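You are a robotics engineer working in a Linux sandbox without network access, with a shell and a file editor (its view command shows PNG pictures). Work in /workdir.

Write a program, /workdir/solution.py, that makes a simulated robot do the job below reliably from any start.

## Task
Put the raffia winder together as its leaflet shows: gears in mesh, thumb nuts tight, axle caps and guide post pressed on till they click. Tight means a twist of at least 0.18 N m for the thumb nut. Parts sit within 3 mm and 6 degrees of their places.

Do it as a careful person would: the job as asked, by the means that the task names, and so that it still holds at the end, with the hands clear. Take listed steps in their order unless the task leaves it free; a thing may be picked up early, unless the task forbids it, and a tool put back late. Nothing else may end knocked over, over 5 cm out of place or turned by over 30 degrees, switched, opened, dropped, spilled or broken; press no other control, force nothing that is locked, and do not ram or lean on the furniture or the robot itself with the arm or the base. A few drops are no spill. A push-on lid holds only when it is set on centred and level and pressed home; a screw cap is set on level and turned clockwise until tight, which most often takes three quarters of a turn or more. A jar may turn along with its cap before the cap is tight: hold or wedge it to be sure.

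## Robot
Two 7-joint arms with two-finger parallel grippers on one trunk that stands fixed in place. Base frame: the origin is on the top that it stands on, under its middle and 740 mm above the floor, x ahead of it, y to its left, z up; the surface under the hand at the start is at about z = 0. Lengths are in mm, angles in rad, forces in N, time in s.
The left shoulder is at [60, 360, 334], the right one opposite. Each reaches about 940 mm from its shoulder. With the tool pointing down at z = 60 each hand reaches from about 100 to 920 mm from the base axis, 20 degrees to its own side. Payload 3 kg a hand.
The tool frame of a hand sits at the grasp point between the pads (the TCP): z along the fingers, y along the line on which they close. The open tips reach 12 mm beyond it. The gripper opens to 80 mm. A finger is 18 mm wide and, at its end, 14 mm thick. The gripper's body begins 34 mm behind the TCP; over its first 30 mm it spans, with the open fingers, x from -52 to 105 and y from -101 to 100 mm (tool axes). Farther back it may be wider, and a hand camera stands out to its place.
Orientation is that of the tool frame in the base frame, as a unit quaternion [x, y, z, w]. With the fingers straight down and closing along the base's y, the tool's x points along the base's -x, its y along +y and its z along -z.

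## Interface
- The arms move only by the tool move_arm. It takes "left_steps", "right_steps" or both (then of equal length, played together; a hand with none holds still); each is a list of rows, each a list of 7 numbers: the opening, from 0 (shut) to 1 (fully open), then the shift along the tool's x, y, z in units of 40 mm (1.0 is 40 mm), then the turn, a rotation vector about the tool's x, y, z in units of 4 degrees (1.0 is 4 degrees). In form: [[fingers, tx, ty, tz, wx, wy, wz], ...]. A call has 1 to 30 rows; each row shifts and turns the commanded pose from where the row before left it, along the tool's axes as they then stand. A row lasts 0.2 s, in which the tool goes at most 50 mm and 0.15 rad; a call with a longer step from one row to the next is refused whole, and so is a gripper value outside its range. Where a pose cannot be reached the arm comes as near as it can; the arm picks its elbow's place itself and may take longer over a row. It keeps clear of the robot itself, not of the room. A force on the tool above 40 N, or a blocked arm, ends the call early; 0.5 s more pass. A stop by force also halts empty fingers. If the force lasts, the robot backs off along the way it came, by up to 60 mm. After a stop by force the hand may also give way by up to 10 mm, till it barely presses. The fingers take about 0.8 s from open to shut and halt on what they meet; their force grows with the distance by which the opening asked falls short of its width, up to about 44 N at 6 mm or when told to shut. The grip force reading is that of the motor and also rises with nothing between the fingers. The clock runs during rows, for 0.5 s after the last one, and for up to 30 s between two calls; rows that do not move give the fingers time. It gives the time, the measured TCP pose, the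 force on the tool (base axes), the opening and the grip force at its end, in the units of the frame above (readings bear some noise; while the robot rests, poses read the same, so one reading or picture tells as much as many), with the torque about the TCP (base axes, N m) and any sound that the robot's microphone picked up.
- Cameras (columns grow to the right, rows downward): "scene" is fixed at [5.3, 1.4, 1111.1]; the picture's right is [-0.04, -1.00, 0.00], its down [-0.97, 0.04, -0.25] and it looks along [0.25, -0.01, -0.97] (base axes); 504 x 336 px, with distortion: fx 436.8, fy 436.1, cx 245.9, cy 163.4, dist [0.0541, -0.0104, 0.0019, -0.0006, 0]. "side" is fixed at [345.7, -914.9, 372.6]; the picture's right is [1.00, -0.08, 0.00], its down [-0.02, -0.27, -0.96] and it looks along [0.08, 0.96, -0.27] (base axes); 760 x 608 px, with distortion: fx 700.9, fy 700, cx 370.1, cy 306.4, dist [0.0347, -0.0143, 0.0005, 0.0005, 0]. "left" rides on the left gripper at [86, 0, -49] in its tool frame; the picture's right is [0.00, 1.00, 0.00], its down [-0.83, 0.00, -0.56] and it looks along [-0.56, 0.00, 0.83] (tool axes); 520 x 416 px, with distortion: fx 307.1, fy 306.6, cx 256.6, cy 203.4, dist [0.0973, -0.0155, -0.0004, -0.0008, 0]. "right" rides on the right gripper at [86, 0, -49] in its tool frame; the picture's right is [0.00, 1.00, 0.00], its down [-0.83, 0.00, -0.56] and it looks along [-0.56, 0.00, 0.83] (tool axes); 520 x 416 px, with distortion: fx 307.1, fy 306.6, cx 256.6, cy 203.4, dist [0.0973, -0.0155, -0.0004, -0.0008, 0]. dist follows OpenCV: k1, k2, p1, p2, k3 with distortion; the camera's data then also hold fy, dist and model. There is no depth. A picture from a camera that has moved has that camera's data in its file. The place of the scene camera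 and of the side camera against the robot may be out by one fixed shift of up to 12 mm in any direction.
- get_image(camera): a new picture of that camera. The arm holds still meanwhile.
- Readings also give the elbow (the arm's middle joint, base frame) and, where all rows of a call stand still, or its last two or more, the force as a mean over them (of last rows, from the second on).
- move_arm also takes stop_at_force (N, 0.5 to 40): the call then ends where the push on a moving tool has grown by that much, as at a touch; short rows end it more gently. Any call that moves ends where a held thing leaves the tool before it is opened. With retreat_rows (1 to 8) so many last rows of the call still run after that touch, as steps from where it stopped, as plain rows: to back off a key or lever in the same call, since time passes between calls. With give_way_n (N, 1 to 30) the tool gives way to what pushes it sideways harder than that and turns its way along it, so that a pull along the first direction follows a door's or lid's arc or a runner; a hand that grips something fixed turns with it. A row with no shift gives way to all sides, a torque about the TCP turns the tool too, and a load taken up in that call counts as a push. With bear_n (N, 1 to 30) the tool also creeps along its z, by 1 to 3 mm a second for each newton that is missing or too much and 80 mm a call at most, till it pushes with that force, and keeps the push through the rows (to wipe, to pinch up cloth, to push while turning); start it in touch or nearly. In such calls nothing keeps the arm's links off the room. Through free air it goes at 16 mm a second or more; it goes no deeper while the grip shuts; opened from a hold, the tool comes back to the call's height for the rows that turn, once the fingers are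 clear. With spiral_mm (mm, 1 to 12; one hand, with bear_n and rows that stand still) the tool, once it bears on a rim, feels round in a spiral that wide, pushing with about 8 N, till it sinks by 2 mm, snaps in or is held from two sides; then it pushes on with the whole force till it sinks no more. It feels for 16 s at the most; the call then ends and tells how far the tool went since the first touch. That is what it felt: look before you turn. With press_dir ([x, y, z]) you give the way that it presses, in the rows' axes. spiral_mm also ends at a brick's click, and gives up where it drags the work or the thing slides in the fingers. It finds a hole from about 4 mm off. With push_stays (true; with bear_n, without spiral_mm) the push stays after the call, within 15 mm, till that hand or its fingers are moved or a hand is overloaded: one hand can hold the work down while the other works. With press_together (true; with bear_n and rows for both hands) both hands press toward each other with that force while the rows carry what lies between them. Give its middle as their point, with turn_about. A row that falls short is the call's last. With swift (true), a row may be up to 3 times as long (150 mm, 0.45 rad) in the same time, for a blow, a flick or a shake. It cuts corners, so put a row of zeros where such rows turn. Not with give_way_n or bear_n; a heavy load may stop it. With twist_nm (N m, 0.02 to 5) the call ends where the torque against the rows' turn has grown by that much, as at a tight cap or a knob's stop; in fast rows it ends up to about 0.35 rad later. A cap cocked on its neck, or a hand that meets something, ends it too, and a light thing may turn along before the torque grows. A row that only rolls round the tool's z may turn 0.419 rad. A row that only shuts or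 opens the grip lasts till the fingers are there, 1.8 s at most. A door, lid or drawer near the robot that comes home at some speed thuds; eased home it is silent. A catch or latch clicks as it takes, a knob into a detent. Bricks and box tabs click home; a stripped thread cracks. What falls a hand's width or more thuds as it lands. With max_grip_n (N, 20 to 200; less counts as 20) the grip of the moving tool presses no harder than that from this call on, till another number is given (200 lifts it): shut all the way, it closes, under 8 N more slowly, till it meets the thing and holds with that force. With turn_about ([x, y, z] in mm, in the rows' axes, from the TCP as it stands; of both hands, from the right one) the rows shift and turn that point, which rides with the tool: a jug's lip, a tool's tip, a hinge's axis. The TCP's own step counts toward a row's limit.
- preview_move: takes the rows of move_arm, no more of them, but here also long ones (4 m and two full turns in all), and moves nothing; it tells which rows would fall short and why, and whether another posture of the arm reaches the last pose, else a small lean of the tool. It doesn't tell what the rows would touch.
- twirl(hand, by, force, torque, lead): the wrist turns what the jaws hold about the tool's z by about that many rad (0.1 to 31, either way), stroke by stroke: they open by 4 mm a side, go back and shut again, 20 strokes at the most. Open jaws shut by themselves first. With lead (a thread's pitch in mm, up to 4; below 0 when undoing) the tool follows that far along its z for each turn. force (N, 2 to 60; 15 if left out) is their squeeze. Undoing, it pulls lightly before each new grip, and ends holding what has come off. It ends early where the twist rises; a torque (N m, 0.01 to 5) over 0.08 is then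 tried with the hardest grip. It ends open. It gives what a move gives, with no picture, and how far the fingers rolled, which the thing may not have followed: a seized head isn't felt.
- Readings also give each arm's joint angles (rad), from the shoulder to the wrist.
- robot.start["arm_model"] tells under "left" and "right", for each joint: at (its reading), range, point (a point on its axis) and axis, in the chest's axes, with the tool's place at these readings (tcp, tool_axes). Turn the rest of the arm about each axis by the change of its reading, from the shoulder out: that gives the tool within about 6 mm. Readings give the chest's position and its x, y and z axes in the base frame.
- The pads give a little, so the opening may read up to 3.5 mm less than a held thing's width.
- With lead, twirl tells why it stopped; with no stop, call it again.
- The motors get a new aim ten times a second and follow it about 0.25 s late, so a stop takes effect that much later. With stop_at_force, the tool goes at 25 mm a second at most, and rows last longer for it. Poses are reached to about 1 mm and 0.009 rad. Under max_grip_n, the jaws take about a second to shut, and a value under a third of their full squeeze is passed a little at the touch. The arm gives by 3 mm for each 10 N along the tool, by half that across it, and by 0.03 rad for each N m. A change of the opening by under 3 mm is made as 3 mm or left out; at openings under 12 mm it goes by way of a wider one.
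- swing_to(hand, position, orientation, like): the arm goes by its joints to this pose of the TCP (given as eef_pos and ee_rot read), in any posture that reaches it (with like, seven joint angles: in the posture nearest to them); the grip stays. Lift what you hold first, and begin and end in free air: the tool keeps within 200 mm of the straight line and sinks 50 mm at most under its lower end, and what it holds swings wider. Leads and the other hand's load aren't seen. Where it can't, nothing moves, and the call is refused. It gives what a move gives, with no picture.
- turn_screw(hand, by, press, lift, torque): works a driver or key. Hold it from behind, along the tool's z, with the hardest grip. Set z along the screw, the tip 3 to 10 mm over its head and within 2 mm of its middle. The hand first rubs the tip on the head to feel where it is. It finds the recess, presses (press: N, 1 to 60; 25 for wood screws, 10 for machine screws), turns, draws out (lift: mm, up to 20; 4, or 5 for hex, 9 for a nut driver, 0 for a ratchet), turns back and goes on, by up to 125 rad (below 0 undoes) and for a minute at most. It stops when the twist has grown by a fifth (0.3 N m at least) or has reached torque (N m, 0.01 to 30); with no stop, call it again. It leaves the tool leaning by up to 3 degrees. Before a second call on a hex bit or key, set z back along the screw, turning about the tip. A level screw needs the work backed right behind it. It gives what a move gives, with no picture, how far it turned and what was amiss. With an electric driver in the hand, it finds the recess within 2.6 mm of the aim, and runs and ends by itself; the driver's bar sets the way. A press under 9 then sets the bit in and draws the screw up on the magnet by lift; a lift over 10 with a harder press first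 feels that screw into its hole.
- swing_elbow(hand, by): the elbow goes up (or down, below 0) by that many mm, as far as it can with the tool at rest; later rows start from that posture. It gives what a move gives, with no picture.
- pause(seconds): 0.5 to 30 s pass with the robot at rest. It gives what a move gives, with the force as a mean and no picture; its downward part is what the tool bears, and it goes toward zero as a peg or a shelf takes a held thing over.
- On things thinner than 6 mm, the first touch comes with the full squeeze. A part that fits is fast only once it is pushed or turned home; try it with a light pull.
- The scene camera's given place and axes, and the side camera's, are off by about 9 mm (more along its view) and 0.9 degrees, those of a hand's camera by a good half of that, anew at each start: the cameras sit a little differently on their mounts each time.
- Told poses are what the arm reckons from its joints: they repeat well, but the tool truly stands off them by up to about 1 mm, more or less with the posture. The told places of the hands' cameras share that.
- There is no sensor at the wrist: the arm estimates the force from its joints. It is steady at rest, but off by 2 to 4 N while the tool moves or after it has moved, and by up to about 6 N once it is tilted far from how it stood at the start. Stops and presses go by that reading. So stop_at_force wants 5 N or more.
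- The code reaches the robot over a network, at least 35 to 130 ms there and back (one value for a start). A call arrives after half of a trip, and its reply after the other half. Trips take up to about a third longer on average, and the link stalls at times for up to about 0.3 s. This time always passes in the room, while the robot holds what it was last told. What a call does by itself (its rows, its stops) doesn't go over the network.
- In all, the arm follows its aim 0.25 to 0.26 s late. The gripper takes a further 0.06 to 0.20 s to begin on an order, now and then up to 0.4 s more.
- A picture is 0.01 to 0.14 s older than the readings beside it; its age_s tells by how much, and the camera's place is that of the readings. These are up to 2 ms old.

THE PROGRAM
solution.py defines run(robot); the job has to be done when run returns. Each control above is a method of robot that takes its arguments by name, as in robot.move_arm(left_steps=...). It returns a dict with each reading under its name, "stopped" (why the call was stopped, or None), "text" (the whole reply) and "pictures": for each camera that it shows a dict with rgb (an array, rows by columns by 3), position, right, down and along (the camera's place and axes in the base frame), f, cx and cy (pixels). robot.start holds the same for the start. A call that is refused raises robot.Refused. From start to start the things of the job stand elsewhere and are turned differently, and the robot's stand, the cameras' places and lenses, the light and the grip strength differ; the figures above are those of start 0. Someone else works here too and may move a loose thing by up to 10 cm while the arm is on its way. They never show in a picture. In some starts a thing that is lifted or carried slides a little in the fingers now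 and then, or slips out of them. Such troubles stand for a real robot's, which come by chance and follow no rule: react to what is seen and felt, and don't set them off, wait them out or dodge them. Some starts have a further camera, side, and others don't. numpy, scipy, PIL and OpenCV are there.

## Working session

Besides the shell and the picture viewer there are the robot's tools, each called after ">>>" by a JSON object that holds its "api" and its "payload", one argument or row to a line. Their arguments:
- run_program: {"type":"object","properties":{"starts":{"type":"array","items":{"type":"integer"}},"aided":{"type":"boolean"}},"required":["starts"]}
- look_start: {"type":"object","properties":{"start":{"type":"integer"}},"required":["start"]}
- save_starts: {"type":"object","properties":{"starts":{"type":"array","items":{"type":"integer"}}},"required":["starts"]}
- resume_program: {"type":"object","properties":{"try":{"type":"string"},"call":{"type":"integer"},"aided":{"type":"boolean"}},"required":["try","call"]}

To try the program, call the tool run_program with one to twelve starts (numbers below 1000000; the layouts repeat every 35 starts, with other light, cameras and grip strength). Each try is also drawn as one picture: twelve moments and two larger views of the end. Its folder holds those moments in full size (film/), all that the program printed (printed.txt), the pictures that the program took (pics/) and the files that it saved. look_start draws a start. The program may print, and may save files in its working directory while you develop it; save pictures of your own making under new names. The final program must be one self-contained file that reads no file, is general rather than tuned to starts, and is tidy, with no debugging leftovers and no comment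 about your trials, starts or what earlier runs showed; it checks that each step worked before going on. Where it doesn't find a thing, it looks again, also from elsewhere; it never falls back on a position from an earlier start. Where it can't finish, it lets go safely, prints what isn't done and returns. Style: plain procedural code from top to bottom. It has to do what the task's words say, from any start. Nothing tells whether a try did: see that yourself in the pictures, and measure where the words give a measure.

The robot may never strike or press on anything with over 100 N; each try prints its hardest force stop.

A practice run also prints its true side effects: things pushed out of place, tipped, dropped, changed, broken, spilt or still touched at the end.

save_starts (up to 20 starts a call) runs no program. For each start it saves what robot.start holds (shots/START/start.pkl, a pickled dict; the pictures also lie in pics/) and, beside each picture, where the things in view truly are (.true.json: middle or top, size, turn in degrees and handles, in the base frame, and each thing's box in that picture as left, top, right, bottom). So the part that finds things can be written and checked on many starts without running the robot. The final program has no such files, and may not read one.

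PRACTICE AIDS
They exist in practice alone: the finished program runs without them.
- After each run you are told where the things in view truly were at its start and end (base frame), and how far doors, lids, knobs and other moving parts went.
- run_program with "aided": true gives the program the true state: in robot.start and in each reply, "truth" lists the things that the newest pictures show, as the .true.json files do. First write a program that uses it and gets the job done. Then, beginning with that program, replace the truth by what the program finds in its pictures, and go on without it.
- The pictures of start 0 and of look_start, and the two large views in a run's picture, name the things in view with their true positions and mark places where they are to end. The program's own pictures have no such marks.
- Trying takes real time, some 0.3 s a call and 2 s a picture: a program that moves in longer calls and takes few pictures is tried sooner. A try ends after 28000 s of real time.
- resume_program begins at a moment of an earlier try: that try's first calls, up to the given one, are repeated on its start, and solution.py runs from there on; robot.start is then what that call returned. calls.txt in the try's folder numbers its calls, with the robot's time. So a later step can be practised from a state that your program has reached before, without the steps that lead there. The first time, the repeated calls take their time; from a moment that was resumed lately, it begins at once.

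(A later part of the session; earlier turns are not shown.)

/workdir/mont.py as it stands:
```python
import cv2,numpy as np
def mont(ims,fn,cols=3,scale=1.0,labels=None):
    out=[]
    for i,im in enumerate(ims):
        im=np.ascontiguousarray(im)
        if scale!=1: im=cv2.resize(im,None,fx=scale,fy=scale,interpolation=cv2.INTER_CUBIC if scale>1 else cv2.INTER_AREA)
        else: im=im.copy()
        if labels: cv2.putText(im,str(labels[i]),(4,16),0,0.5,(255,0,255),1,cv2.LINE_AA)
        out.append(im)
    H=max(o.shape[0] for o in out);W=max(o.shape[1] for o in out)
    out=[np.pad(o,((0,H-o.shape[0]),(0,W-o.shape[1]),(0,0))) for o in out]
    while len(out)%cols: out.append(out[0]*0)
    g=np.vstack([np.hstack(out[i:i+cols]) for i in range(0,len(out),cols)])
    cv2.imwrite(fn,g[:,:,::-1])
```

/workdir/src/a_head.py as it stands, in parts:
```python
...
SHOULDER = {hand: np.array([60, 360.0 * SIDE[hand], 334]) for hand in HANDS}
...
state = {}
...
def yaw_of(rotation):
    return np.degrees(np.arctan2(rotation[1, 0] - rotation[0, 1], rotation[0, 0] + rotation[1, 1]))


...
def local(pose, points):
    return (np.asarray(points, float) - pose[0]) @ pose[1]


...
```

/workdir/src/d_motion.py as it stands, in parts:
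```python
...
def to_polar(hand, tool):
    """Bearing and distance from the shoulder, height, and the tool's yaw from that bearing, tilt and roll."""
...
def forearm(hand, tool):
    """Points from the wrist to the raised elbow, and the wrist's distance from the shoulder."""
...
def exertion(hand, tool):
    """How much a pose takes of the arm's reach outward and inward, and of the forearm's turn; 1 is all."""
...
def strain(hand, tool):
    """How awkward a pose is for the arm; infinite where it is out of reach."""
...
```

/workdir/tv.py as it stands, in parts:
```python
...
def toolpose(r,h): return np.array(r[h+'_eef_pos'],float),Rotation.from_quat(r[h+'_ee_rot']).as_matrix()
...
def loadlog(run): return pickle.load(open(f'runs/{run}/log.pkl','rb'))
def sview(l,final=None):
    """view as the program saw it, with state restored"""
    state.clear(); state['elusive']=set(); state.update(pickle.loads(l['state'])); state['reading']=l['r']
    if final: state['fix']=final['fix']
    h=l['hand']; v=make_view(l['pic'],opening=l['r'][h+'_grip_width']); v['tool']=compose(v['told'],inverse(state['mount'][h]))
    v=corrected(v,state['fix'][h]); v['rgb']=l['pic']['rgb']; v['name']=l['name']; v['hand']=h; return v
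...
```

View /workdir/runs/052_start217/film.png

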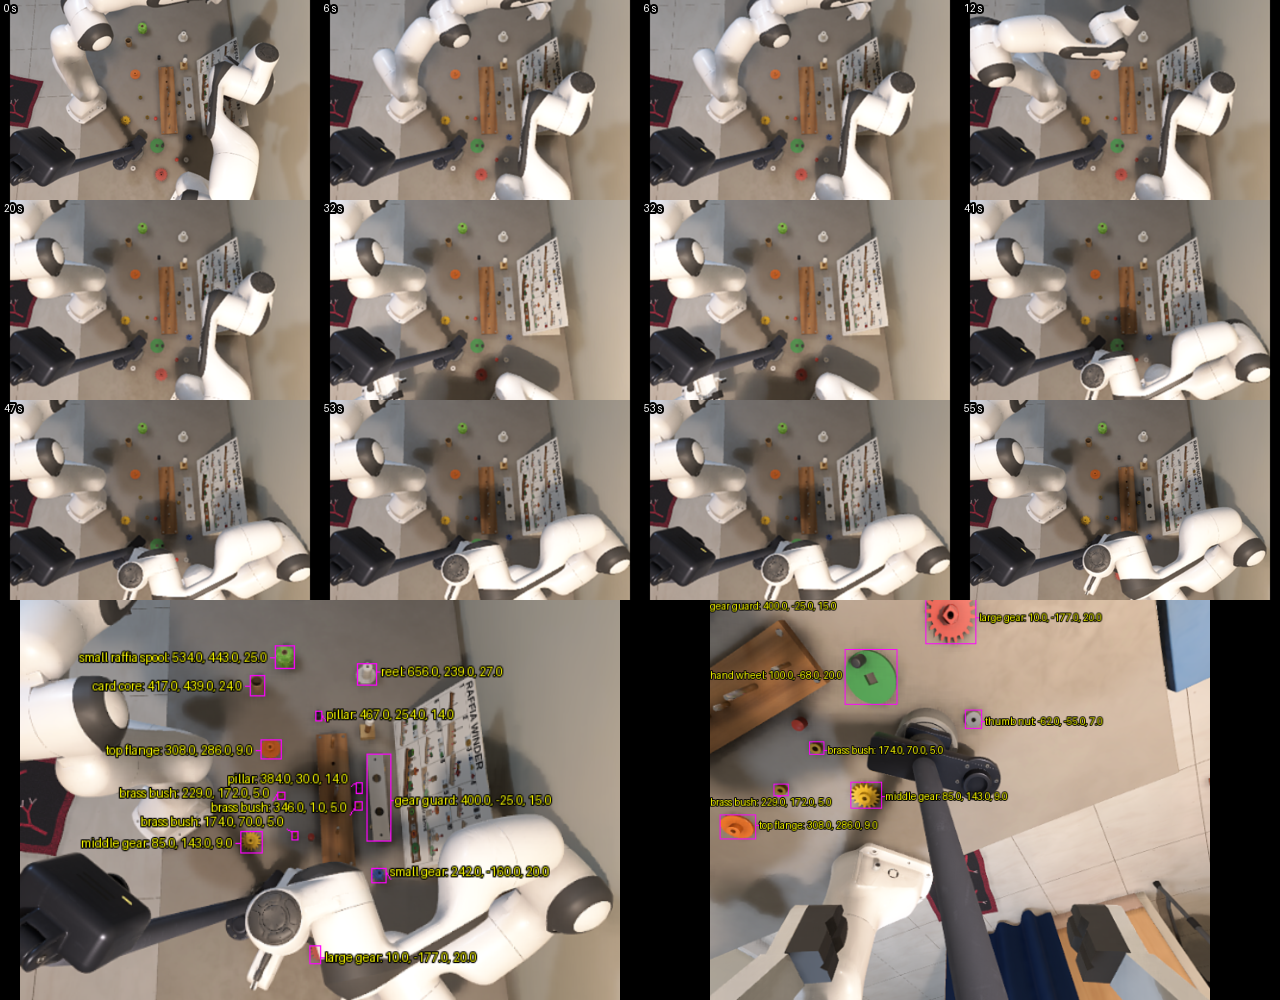

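```bash
cd /workdir; export OMP_NUM_THREADS=1 OPENBLAS_NUM_THREADS=1 PYTHONPATH=.:$PYTHONPATH; cat runs/052_start217/calls.txt | tr '\n' ';'; echo; grep -l "leant" runs/*/dev.txt; for r in $(ls runs | awk -F start '$2%35==7'); do echo $r; head -8 runs/$r/dev.txt 2>/dev/null| grep -E "ELBOW|swing" | cut -c1-110; done | tail -40; cat > t.py <<'E'
from tv import *
L=loadlog('052_start217')
for l in L:
    h=l['hand'];r=l['r'];v=sview(l);t=toolpose(r,h)
    print(l['name'],h,t[0],to_polar(h,t).round(),np.array(r[h+'_joint angles']),r[h+'_elbow'],forearm(h,t)[0][-1].round(),exertion(h,t),strain(h,t))
print(state['kit']['right'][0],yaw_of(state['kit']['right'][1]))
print(local(state['kit']['right'],SHOULDER['right']))
E
python t.py; cat kin.py | head -60
```

```text
1 0.4 s preview_move;2 2.8 s move_arm;3 3.0 s preview_move;4 5.9 s move_arm;5 6.0 s get_image;6 6.1 s preview_move;7 8.9 s move_arm;8 8.9 s get_image;9 9.1 s preview_move;10 11.6 s move_arm;11 11.7 s get_image;12 11.8 s preview_move;13 14.3 s move_arm;14 14.4 s get_image;15 14.6 s preview_move;16 20.4 s move_arm;17 24.9 s preview_move;18 31.6 s move_arm;19 33.1 s move_arm;20 34.4 s swing_elbow;21 34.5 s get_image;22 36.4 s preview_move;23 41.1 s move_arm;24 44.3 s move_arm;25 44.8 s preview_move;26 46.9 s move_arm;27 50.1 s move_arm;28 50.2 s preview_move;29 53.1 s move_arm;30 53.2 s preview_move;31 55.4 s move_arm;
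runs/034_start6/dev.txt
runs/035_start8/dev.txt
runs/052_start217/dev.txt
024_start7
026_start7
[19]   swing r [ -15.5 -158.5  296.1] F [-1.2  0.4  2.2] Mz 0.09 w 80.0 |  | right hand out of reach, approach
[23]   swing r [ 220.8 -285.9  304.4] F [-1.5 -0.2  0.8] Mz -0.01 w 80.0 |  | right hand out of reach, approac
[30] ELBOW right [ 2.1  0.7 -1.1  2.   0.8  1.   0.5] [14.0, -122.0, 552.8]
[32]   swing r [364.8 162.1 175.6] F [-1.1  0.6  1.1] Mz 0.1 w 80.0 |  | right hand out of reach, approached a
[42]   swing r [ 368.4 -217.6  419. ] F [-1.1 -0.4 -0.4] Mz 0.12 w 80.0 |  | right hand out of reach, approach
028_start7
[19]   swing r [ -15.  -157.6  295.2] F [-1.2 -1.4  1. ] Mz 0.25 w 80.0 |  | right hand out of reach, approach
[29] ELBOW right [ 2.2  0.9 -1.3  2.   1.   1.1  0.7] [-23.0, -96.2, 507.0]
[31]   swing r [365.2 161.8 176.1] F [-2.6 -1.4  0.9] Mz 0.03 w 80.0 |  | right hand out of reach, approached 
[41]   swing r [ 369.1 -216.5  420. ] F [-2.3  0.9  1.2] Mz 0.11 w 80.0 |  | right hand out of reach, approach
034_start7
[19]   swing r [ -15.3 -157.4  295.6] F [-2.1 -0.8  2.3] Mz 0.12 w 80.0 |  | right hand out of reach, approach
[29] ELBOW right [ 2.2  0.9 -1.3  2.   1.   1.1  0.4] [-20.0, -99.0, 514.0]
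[31]   swing r [365.6 162.3 176.3] F [-2.3 -1.2  0.4] Mz 0.04 w 80.0 |  | right hand out of reach, approached 
[41]   swing r [ 368.6 -215.9  420.5] F [-3.1 -0.8  1.8] Mz 0.1 w 80.0 |  | right hand out of reach, approache
035_start7
[19]   swing r [ -15.7 -156.8  294.3] F [-0.9 -1.4  0.7] Mz 0.26 w 80.0 |  | right hand out of reach, approach
[29] ELBOW right [ 2.2  0.9 -1.3  2.   1.   1.1  0.4] [-20.9, -99.8, 515.0]
[31]   swing r [365.7 162.  176.4] F [-1.9  0.   0.4] Mz 0.03 w 80.0 |  | right hand out of reach, approached 
036_start42
[3]   swing r [ 304.7 -246.3  329.8] F [ 1.   1.  -0.2] Mz 0.13 w 79.9 |  | right hand out of reach, approache
[15]   swing l [122.5  57.1 305.9] F [ 1.7 -0.3 -2.5] Mz 0.2 w 79.9 |  | left hand out of reach, approached as
[30] ELBOW right [ 2.   0.6 -1.1  2.   0.7  0.9  0.8] [29.1, -133.0, 566.0]
[32]   swing r [361.2 158.4 176. ] F [ 0.6 -1.9  0.2] Mz 0.02 w 79.9 |  | right hand out of reach, approached 
047_start182
[20]   swing r [ -56.  -186.4  296.1] F [-0.5  0.3  1. ] Mz -0.01 w 79.9 |  | right hand out of reach, approac
[24]   swing r [ 228.7 -315.7  304.8] F [-0.8  0.2  0.2] Mz 0.13 w 79.9 |  | right hand out of reach, approach
[31] ELBOW right [ 2.1  0.7 -1.1  2.   0.8  1.   0.8] [15.1, -120.0, 551.1]
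[33]   swing r [365.8 161.9 176.3] F [-0.5  0.1  0.6] Mz -0.09 w 79.9 |  | right hand out of reach, approached
[43]   swing r [ 368.2 -215.1  421.2] F [-0.9 -0.2  0.6] Mz -0.08 w 79.9 |  | right hand out of reach, approac
052_start217
[18] ELBOW right [ 0.3 -0.7  1.9  1.7  0.1  2.  -0.7] [-168.9, -338.9, 566.1]
[20]   swing r [-182.5  -42.5  267.3] F [ 0.3 -0.8 -1.6] Mz 0.07 w 80.0 |  | right hand out of reach, approach
5  left [685.6 175.2 304.4] [-16. 652. 304.  -0.  28.   0.] [ 0.22  0.78  0.12  0.95 -0.07  1.91  0.03] [329.9, 289.0, 503.1] [328. 281. 504.] [0.99 0.31 0.  ] 1.8736340790934753
8  left [477.2 423.7 305.1] [  9. 422. 305.   0.  28.  -0.] [-0.08 -0.04 -0.07  2.15 -0.    1.53  0.  ] [128.0, 371.1, 652.9] [128. 370. 654.] [0.69 0.45 0.  ] 0.0973229459175263
11  left [323.4 231.2 304.3] [-26. 293. 304.  -0.  28.  -0.] [ 0.23 -0.44  0.21  2.54  0.06  1.52 -0.08] [-5.1, 357.2, 654.1] [  7. 386. 656.] [0.52 0.58 0.  ] 0.012070156830966584
14  left [135.   37.4 304.3] [-77. 331. 304.  -0.  28.   0.] [ 0.68 -0.39  0.62  2.44  0.16  1.52 -0.18] [-15.9, 358.9, 652.2] [ 56. 379. 660.] [0.57 0.54 0.  ] 0.11297927246197603
21  right [-182.5  -42.5  267.3] [127. 400. 267.  26.  55.   0.] [ 0.09 -0.34  2.22  2.02 -0.12  1.8  -0.45] [-96.9, -308.0, 616.0] [ -54. -260.  624.] [0.73 0.42 0.18] 0.23895700605051817
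[316.  52.   0.] -44.0
[ 102.05 -474.2   334.  ]
from lib0 import *
def skew(a): return np.array([[0,-a[2],a[1]],[a[2],0,-a[0]],[-a[1],a[0],0.]])
def rot(v): return cv2.Rodrigues(np.asarray(v,float))[0]
def rotvec(R): return Rot.from_matrix(R).as_rotvec()
def arm(start,h):
    m=start['arm_model'][h]; c=np.array(start['chest position'])
    ax=np.array(m['axis']); ax/=np.linalg.norm(ax,axis=1)[:,None]
    return dict(at=np.array(m['at']),lim=np.array(m['range']),pt=np.array(m['point'])+c,ax=ax,tcp=np.array(m['tcp'])+c,R=Rot.from_matrix(np.array(m['tool_axes']).T).as_matrix())
def fk(A,q):
    R=np.eye(3);t=np.zeros(3);P=[];X=[]
    for i in range(7):
        p=R@A['pt'][i]+t;a=R@A['ax'][i];P.append(p);X.append(a)
        Q=rot(a*(q[i]-A['at'][i]));R=Q@R;t=Q@(t-p)+p
    return R@A['tcp']+t,R@A['R'],np.array(P),np.array(X)
def ik(A,p,R,q,it=60,m=0.03):
    q=np.array(q,float)
    for _ in range(it):
        p0,R0,P,X=fk(A,q)
        e=np.r_[(p-p0)/300,rotvec(R@R0.T)]
        J=np.vstack([np.cross(X,p0-P).T/300,X.T,np.eye(7)[2]*0.05])
        e=np.r_[e,-q[2]*0.05]
        d=np.linalg.solve(J.T@J+1e-4*np.eye(7),J.T@e)
        d*=min(1,0.4/np.abs(d).max())
        q=np.clip(q+d,A['lim'][:,0]+m,A['lim'][:,1]-m)
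        if np.abs(d).max()<1e-4: break
    p0,R0,P,X=fk(A,q)
    return q,np.linalg.norm(p-p0)+300*np.linalg.norm(rotvec(R@R0.T))
```

```bash
cd /workdir; ls; wc -l src/*; ls runs | tail -30
```

```text
__pycache__
ba0.py
ba1.py
bak_047
bak_048
cams.pkl
cmp.py
dev.py
ds.pkl
ds1.py
ds2.py
ds3.py
ds4.py
ds5.py
ds6.py
ds7.py
ds8.py
ds9.py
ds_39.pkl
ds_64.pkl
ed.py
ev9.py
evf.py
ex.py
ex2.py
extra.py
extra_drop.py
extra_drop2.py
extra_drop3.py
extra_lay.py
extra_long.py
extra_post.py
extra_post2.py
extra_post3.py
fall
fing.pkl
fing.py
fing2.py
fix24.pkl
fv.py
gg.py
hard.py
kin.py
leaflets.pkl
lf.py
lib0.py
mech.py
mk.py
mk.sh
mont.py
nm.py
obs.py
pd.py
pd2.py
pd3.py
pics
pm.py
pr.sh
q.py
q2.py
reach.py
rs.py
runs
rz.py
sh.py
shots
sim.py
solution.py
src
st.py
st0.py
st2.py
start0
t.py
t1.py
t2.py
tv.py
v
v1.py
v2.py
v3.py
v4.py
v5.py
vis0.py
vis1.py
   364 src/a_head.py
   251 src/b_vision.py
   293 src/c_detect.py
   304 src/d_motion.py
   159 src/e_map.py
   436 src/f_parts.py
   310 src/g_steps.py
  2117 total
047_start187
047_start188
047_start190
048_start194
048_start195
048_start196
048_start197
048_start198
048_start199
048_start200
048_start201
048_start202
048_start203
048_start204
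048_start205
049_start195
050_start203
051_start200
052_start208
052_start209
052_start210
052_start211
052_start212
052_start213
052_start214
052_start215
052_start216
052_start217
052_start218
052_start219
```

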